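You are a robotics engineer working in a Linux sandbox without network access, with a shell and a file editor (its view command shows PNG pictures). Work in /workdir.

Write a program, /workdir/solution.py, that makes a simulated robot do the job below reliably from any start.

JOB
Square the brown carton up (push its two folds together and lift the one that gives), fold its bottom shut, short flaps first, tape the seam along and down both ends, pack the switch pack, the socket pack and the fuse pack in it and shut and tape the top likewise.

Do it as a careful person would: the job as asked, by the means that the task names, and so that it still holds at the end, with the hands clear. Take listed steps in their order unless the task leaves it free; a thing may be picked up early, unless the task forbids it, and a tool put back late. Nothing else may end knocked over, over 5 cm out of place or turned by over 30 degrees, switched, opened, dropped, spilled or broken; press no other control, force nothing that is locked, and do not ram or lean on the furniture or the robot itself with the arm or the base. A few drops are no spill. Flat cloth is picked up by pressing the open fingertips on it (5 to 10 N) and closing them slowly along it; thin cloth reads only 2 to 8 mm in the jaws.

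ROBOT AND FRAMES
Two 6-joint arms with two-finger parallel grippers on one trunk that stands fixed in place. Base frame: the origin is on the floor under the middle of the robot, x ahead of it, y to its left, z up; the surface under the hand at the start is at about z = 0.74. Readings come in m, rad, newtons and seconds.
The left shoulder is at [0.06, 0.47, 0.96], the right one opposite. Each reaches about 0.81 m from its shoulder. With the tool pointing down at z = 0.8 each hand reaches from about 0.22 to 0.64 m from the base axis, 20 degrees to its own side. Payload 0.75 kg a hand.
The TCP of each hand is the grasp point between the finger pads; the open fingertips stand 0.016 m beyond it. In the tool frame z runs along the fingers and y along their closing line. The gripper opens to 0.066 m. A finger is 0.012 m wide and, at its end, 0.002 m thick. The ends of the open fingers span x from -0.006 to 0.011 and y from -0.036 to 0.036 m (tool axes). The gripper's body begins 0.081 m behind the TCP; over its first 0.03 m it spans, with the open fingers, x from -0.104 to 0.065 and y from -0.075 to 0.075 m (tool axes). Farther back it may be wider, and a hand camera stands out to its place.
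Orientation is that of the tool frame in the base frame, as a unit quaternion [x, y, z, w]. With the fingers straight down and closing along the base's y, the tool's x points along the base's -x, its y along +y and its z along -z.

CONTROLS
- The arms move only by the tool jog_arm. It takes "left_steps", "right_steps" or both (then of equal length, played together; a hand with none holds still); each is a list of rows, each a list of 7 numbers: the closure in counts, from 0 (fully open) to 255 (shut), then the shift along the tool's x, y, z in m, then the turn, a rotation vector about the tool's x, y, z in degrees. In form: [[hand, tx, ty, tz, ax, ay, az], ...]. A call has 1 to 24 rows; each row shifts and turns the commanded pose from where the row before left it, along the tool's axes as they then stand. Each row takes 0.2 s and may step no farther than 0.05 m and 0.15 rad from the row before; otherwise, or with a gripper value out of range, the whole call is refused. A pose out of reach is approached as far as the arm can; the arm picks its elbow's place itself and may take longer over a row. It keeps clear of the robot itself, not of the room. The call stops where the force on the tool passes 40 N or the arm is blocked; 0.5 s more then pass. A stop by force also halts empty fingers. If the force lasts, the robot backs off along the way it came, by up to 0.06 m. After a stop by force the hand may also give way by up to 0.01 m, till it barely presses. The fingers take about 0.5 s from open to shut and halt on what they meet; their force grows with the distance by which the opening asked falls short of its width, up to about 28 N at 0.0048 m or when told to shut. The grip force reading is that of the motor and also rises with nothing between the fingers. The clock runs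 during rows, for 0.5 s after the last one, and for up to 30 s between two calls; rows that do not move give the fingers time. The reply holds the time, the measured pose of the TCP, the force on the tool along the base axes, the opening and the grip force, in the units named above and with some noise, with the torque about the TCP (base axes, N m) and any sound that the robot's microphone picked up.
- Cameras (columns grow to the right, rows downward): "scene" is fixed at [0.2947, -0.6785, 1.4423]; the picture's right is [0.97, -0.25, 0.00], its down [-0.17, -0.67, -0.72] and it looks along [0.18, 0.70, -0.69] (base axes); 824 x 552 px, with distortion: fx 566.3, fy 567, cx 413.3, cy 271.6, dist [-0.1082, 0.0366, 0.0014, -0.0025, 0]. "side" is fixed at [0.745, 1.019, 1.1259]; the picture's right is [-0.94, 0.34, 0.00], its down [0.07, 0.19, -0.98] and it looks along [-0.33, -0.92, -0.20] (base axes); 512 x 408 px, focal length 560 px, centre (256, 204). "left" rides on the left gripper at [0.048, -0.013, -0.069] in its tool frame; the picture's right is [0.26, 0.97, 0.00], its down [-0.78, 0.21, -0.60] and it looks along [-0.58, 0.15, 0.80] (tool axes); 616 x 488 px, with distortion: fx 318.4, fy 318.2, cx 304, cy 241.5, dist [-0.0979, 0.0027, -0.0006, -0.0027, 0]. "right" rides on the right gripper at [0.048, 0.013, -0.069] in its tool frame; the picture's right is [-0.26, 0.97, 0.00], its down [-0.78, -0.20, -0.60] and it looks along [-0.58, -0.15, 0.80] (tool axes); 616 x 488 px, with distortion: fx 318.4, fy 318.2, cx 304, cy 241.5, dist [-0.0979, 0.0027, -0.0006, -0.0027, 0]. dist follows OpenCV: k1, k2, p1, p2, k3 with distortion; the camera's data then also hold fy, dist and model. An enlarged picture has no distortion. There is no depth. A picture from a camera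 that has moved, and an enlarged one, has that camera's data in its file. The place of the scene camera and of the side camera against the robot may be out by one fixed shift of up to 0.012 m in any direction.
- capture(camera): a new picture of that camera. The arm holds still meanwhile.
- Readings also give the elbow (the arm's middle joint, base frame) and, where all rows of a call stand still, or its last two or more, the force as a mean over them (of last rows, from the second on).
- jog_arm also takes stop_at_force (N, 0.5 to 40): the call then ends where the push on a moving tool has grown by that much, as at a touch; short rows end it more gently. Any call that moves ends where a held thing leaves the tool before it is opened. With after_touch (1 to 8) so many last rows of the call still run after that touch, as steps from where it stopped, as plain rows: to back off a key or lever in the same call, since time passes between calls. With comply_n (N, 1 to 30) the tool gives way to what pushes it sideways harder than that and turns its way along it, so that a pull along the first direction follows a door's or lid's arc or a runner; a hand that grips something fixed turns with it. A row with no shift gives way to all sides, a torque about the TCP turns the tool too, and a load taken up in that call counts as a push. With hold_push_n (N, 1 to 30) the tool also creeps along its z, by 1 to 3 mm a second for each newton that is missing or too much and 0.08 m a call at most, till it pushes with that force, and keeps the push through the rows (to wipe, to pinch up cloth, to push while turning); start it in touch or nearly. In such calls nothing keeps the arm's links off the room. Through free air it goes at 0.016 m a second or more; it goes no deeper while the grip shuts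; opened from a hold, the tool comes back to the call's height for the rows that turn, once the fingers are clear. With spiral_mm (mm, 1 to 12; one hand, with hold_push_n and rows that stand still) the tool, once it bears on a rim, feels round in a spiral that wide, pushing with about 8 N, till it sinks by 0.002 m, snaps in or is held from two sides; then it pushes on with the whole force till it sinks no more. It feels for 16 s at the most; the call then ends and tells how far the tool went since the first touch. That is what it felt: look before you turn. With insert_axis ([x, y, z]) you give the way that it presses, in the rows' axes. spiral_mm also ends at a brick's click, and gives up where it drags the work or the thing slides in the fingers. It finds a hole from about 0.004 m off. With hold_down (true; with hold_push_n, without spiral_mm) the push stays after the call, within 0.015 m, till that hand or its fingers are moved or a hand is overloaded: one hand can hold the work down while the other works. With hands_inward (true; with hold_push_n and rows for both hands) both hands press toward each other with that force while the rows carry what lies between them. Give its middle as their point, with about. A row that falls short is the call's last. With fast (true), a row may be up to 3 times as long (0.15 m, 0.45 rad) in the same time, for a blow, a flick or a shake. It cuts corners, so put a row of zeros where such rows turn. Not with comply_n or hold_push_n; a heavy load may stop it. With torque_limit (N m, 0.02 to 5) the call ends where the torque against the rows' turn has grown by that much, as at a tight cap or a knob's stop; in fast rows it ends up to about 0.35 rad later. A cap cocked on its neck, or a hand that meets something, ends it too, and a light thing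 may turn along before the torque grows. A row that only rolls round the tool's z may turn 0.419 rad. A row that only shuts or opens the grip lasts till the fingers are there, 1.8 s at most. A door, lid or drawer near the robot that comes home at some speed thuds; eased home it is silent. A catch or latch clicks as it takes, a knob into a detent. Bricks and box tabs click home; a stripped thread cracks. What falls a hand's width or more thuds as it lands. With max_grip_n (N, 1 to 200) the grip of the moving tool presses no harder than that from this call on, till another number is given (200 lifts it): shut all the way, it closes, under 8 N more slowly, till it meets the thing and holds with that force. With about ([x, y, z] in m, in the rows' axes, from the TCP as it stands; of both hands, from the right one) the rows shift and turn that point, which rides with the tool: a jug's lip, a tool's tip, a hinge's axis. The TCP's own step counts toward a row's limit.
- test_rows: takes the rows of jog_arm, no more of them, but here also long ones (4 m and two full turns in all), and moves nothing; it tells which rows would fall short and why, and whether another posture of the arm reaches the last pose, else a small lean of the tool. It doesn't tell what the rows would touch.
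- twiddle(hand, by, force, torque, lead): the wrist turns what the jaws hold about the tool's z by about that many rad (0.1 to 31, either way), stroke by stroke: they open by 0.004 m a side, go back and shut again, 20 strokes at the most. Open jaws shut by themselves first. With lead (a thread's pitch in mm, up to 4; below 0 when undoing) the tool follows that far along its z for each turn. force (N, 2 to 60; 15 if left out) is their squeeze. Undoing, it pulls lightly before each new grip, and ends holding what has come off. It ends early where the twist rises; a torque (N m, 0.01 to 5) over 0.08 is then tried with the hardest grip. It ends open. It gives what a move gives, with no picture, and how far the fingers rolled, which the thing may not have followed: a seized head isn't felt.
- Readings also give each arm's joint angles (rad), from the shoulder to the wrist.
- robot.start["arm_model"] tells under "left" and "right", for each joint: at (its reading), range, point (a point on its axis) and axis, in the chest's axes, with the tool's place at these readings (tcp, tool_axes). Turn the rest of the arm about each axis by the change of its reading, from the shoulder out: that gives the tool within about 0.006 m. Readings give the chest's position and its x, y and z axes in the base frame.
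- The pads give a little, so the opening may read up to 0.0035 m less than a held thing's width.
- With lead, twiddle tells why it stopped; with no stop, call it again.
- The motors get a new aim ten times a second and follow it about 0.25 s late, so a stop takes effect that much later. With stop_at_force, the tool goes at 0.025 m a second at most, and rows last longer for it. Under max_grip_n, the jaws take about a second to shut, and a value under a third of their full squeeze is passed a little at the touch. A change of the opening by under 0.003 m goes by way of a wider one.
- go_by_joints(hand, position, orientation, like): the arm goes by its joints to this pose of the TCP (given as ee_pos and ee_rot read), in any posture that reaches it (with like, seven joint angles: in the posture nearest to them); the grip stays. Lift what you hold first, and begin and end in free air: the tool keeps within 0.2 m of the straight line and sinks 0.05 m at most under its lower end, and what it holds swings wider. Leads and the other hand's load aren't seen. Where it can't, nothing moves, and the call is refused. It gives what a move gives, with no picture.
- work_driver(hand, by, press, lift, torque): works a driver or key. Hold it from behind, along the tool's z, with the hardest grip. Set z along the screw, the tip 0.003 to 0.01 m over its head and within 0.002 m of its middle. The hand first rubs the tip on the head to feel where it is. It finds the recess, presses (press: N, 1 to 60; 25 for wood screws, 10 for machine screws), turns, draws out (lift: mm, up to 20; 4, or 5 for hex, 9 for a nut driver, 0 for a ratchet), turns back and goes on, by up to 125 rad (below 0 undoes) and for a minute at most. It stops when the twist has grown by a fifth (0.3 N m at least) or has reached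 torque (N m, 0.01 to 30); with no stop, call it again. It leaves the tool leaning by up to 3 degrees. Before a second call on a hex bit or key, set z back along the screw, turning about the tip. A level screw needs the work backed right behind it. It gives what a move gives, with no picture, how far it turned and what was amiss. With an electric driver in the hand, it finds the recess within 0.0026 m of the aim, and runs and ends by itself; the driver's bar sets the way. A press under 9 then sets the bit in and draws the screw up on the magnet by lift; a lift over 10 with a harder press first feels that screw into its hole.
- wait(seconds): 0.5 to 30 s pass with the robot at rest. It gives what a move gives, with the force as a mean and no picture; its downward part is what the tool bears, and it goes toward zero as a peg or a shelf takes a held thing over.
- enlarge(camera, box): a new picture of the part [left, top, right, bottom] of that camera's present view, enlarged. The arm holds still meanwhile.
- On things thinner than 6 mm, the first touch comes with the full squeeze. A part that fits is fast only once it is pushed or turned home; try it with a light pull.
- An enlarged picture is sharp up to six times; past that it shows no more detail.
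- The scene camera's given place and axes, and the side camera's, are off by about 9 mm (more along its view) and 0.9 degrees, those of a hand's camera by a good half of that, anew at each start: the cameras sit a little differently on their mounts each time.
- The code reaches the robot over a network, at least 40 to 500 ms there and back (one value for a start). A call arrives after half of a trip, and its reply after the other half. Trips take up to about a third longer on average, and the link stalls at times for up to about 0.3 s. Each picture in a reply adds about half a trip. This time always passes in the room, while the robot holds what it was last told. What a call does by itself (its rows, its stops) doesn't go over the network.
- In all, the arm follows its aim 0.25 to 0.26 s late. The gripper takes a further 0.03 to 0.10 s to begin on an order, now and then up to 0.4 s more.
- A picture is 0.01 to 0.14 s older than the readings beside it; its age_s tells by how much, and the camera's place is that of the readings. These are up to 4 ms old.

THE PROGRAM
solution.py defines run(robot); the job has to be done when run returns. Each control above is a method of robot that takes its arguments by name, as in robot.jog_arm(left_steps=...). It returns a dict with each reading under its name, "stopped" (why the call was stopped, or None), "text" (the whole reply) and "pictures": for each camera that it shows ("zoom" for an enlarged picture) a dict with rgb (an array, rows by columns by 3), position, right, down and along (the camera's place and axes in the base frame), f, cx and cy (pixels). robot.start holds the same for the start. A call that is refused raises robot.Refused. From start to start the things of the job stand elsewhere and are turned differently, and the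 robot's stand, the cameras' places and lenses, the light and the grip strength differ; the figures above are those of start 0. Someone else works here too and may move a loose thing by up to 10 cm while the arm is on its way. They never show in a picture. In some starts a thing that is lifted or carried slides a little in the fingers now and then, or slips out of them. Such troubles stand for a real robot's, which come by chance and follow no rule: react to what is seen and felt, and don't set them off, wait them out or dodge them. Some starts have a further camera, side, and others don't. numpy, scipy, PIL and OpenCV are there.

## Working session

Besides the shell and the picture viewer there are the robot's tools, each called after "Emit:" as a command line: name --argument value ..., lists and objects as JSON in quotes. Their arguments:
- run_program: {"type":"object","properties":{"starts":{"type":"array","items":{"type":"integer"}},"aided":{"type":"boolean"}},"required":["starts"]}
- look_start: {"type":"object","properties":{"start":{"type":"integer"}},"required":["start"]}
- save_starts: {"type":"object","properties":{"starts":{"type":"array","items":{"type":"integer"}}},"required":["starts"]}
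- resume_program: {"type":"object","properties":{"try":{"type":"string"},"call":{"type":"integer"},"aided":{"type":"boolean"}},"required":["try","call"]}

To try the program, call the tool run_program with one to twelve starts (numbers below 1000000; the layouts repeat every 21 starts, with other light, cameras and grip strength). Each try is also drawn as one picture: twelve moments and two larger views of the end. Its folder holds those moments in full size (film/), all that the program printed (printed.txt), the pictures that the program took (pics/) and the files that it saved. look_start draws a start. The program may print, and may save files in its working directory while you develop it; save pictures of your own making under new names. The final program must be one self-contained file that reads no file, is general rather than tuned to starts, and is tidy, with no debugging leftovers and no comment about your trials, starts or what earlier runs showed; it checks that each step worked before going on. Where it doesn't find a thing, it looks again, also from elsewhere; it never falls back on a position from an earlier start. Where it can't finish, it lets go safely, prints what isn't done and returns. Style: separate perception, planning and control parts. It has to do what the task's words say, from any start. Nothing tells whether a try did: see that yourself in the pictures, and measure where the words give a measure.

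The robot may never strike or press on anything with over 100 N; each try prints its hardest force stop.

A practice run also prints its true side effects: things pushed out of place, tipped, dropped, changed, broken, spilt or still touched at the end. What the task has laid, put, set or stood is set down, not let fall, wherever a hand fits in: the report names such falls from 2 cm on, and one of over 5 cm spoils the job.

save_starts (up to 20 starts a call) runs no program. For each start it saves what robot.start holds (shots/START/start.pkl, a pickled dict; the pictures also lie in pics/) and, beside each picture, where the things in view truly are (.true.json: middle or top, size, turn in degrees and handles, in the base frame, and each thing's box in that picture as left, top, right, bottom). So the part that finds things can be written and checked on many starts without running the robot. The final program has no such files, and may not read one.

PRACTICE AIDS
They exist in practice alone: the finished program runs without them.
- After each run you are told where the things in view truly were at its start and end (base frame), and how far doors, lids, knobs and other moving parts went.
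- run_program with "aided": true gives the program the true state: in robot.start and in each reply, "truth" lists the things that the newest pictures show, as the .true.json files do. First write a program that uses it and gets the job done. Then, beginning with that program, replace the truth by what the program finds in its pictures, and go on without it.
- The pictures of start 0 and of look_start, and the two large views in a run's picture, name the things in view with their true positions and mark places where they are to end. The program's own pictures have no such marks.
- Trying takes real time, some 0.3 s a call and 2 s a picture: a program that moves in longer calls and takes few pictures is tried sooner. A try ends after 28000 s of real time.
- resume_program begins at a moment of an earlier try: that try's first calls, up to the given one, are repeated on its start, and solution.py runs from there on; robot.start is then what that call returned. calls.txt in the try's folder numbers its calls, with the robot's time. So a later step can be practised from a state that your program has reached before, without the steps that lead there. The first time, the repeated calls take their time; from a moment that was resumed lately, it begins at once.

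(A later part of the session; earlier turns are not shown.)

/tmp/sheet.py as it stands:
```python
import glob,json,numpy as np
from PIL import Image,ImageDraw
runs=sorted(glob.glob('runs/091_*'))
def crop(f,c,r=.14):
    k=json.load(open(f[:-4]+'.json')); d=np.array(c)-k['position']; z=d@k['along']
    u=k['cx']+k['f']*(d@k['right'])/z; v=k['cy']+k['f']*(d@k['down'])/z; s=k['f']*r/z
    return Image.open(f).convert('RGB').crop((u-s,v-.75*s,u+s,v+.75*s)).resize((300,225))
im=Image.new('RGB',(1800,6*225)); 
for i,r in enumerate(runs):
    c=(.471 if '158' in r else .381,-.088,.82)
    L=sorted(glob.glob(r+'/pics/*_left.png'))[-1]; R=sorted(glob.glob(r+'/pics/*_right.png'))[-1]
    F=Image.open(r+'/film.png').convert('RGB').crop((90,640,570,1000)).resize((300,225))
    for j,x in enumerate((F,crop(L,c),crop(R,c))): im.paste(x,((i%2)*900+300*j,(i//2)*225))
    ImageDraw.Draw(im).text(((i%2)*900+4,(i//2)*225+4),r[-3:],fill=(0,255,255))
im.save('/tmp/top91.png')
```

View /tmp/top91.png

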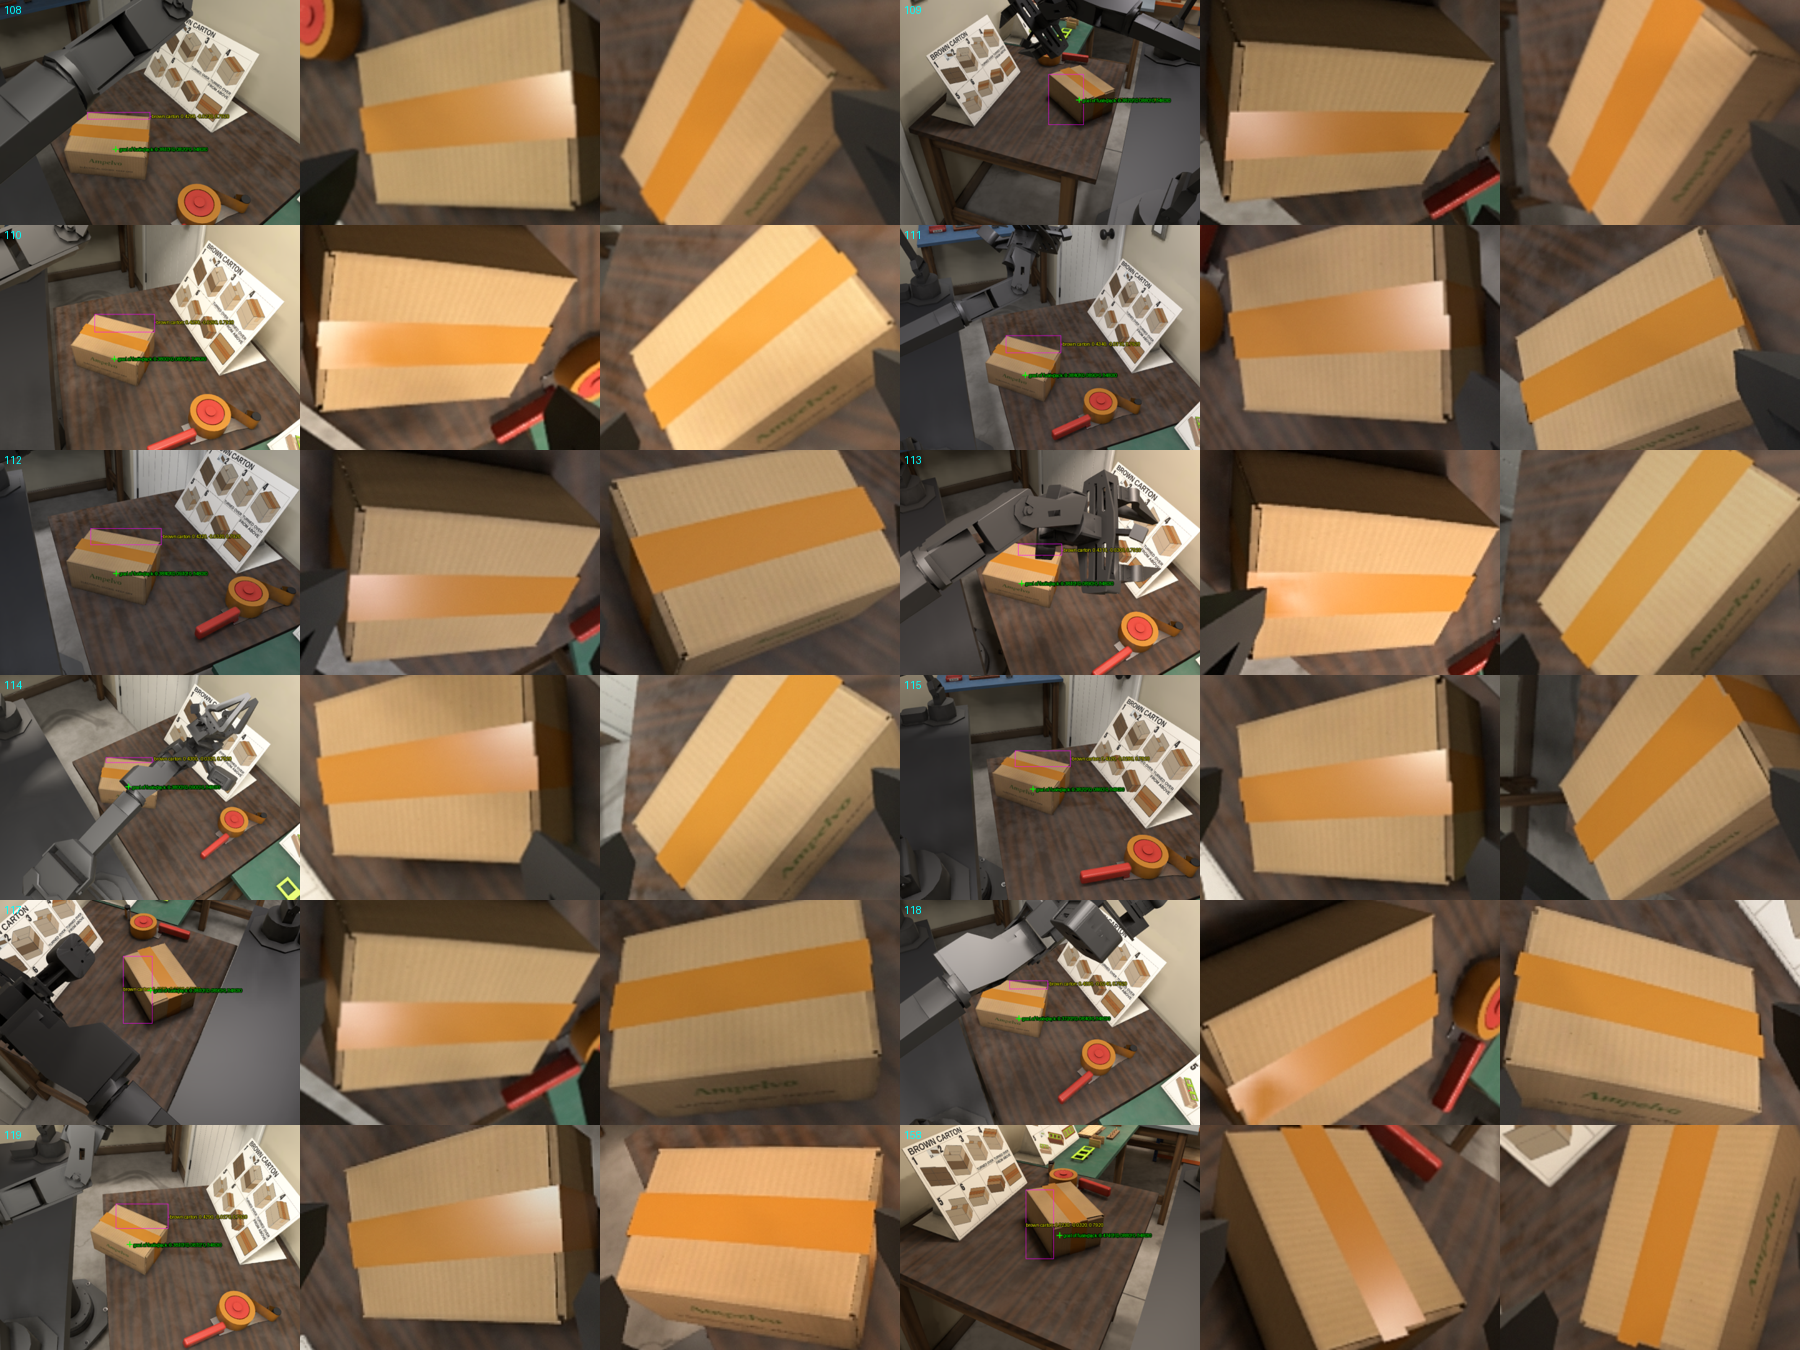

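View /workdir/runs/091_start109/film.png

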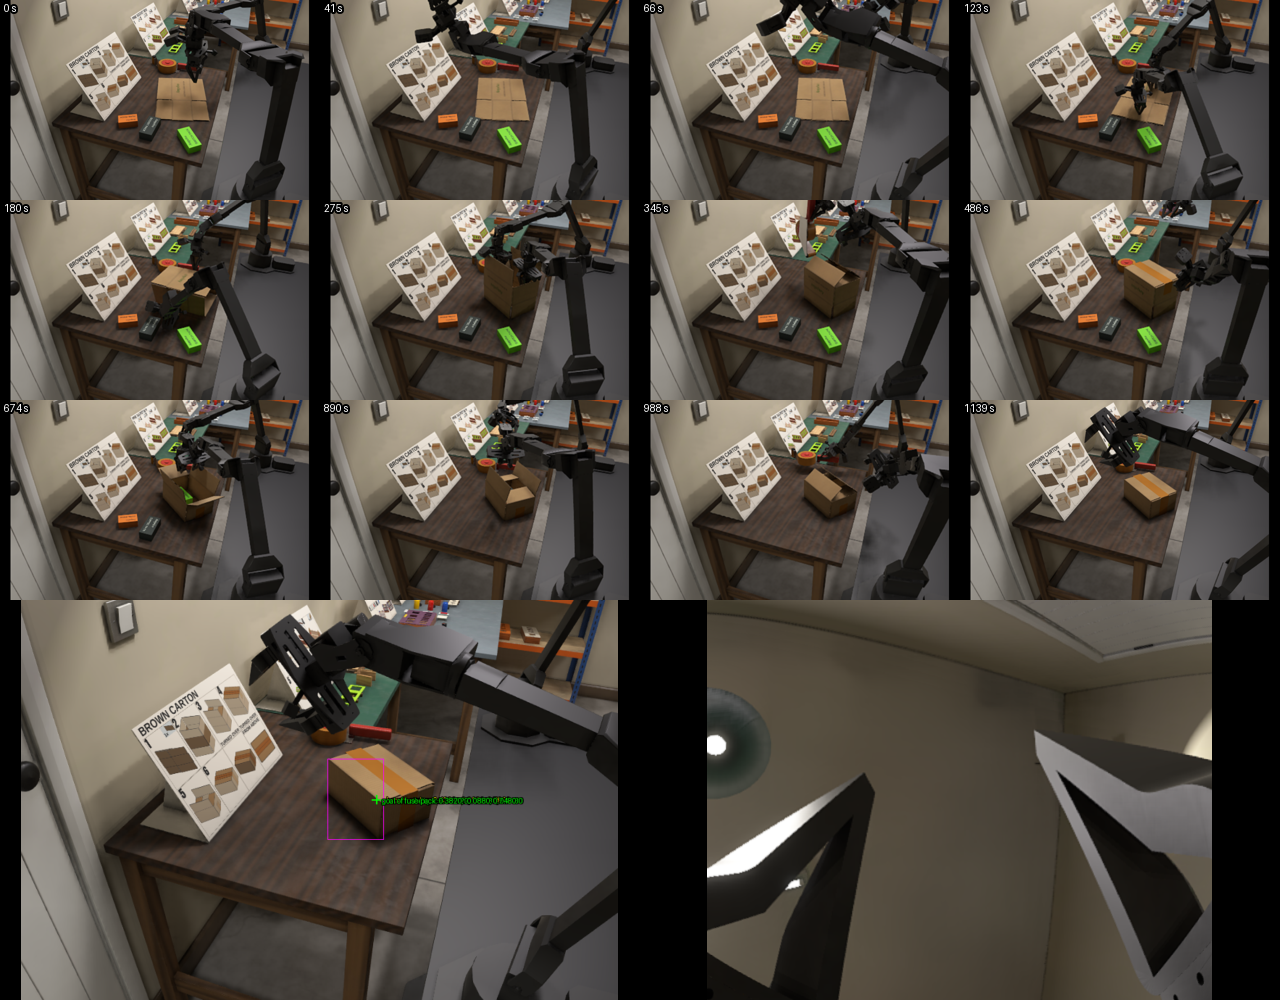

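```bash
cd /workdir; cat >> /tmp/sheet.py <<'E'
im=Image.new('RGB',(1800,4*225))
for i,r in enumerate(runs):
    P=sorted(glob.glob(r+'/pics/*t.png')); n=[int(p.split('/')[-1][:3]) for p in P]
    gaps=[k for k in range(1,len(n)) if n[k]-n[k-1]>45]; k=gaps[0]; print(r,[n[g] for g in gaps])
    L=next(j for j in range(k,len(P)) if 'left' in P[j]); c=(.46 if '158' in r else .378,-.083,.87)
    for j,f in enumerate(P[L:L+2]): im.paste(crop(f,c,.19),((i%3)*600+300*j,(i//3)*225))
    ImageDraw.Draw(im).text(((i%3)*600+4,(i//3)*225+4),r[-3:],fill=(0,255,255))
im.save('/tmp/bottom91.png')
E
python3 /tmp/sheet.py; cmp solution.py runs/091_start108/solution.py && echo final-is-tested; grep -n "open(\|pickle\|truth\|print(" solution.py
```

```text
runs/091_start108 [259, 560]
runs/091_start109 [251, 570]
runs/091_start110 [240, 552]
runs/091_start111 [253, 563]
runs/091_start112 [311, 623]
runs/091_start113 [236, 557]
runs/091_start114 [271, 575]
runs/091_start115 [260, 587]
runs/091_start117 [246, 576]
runs/091_start118 [260, 577]
runs/091_start119 [247, 551]
runs/091_start158 [287, 607]
final-is-tested
2780:        print(f"Stopped: {trouble}. Not done: {'; '.join(name for name, _ in steps)}.")
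2784:        print(f"The hands could not be cleared: {trouble}.")
```

View /tmp/bottom91.png

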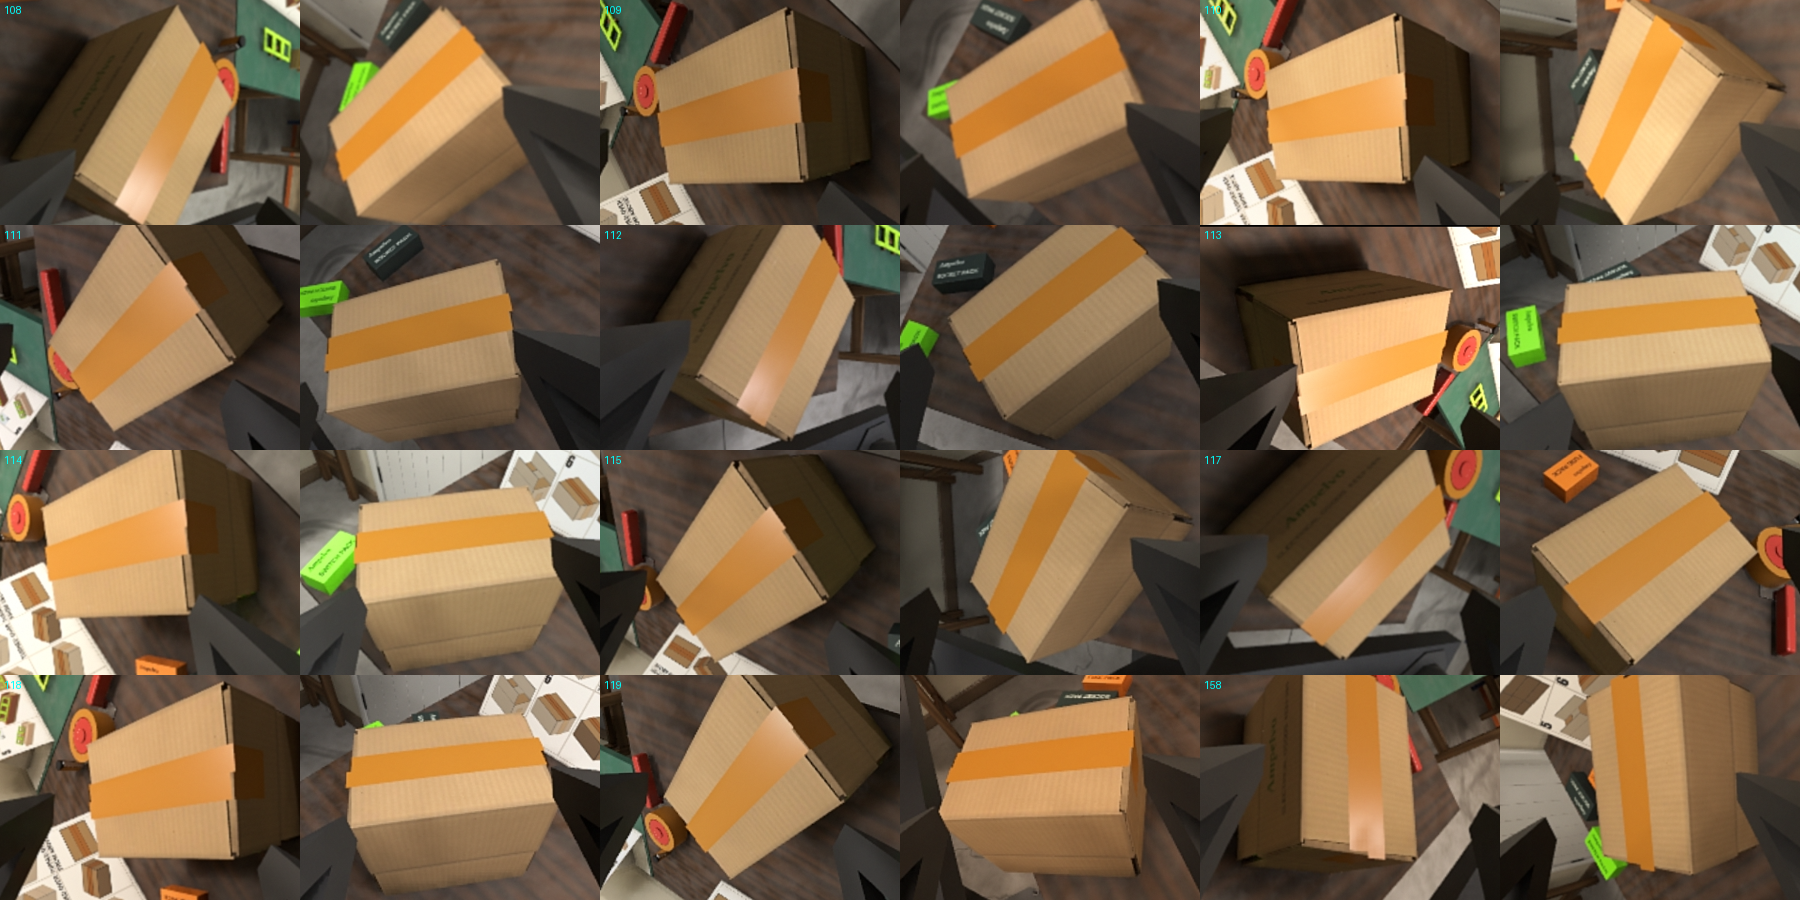

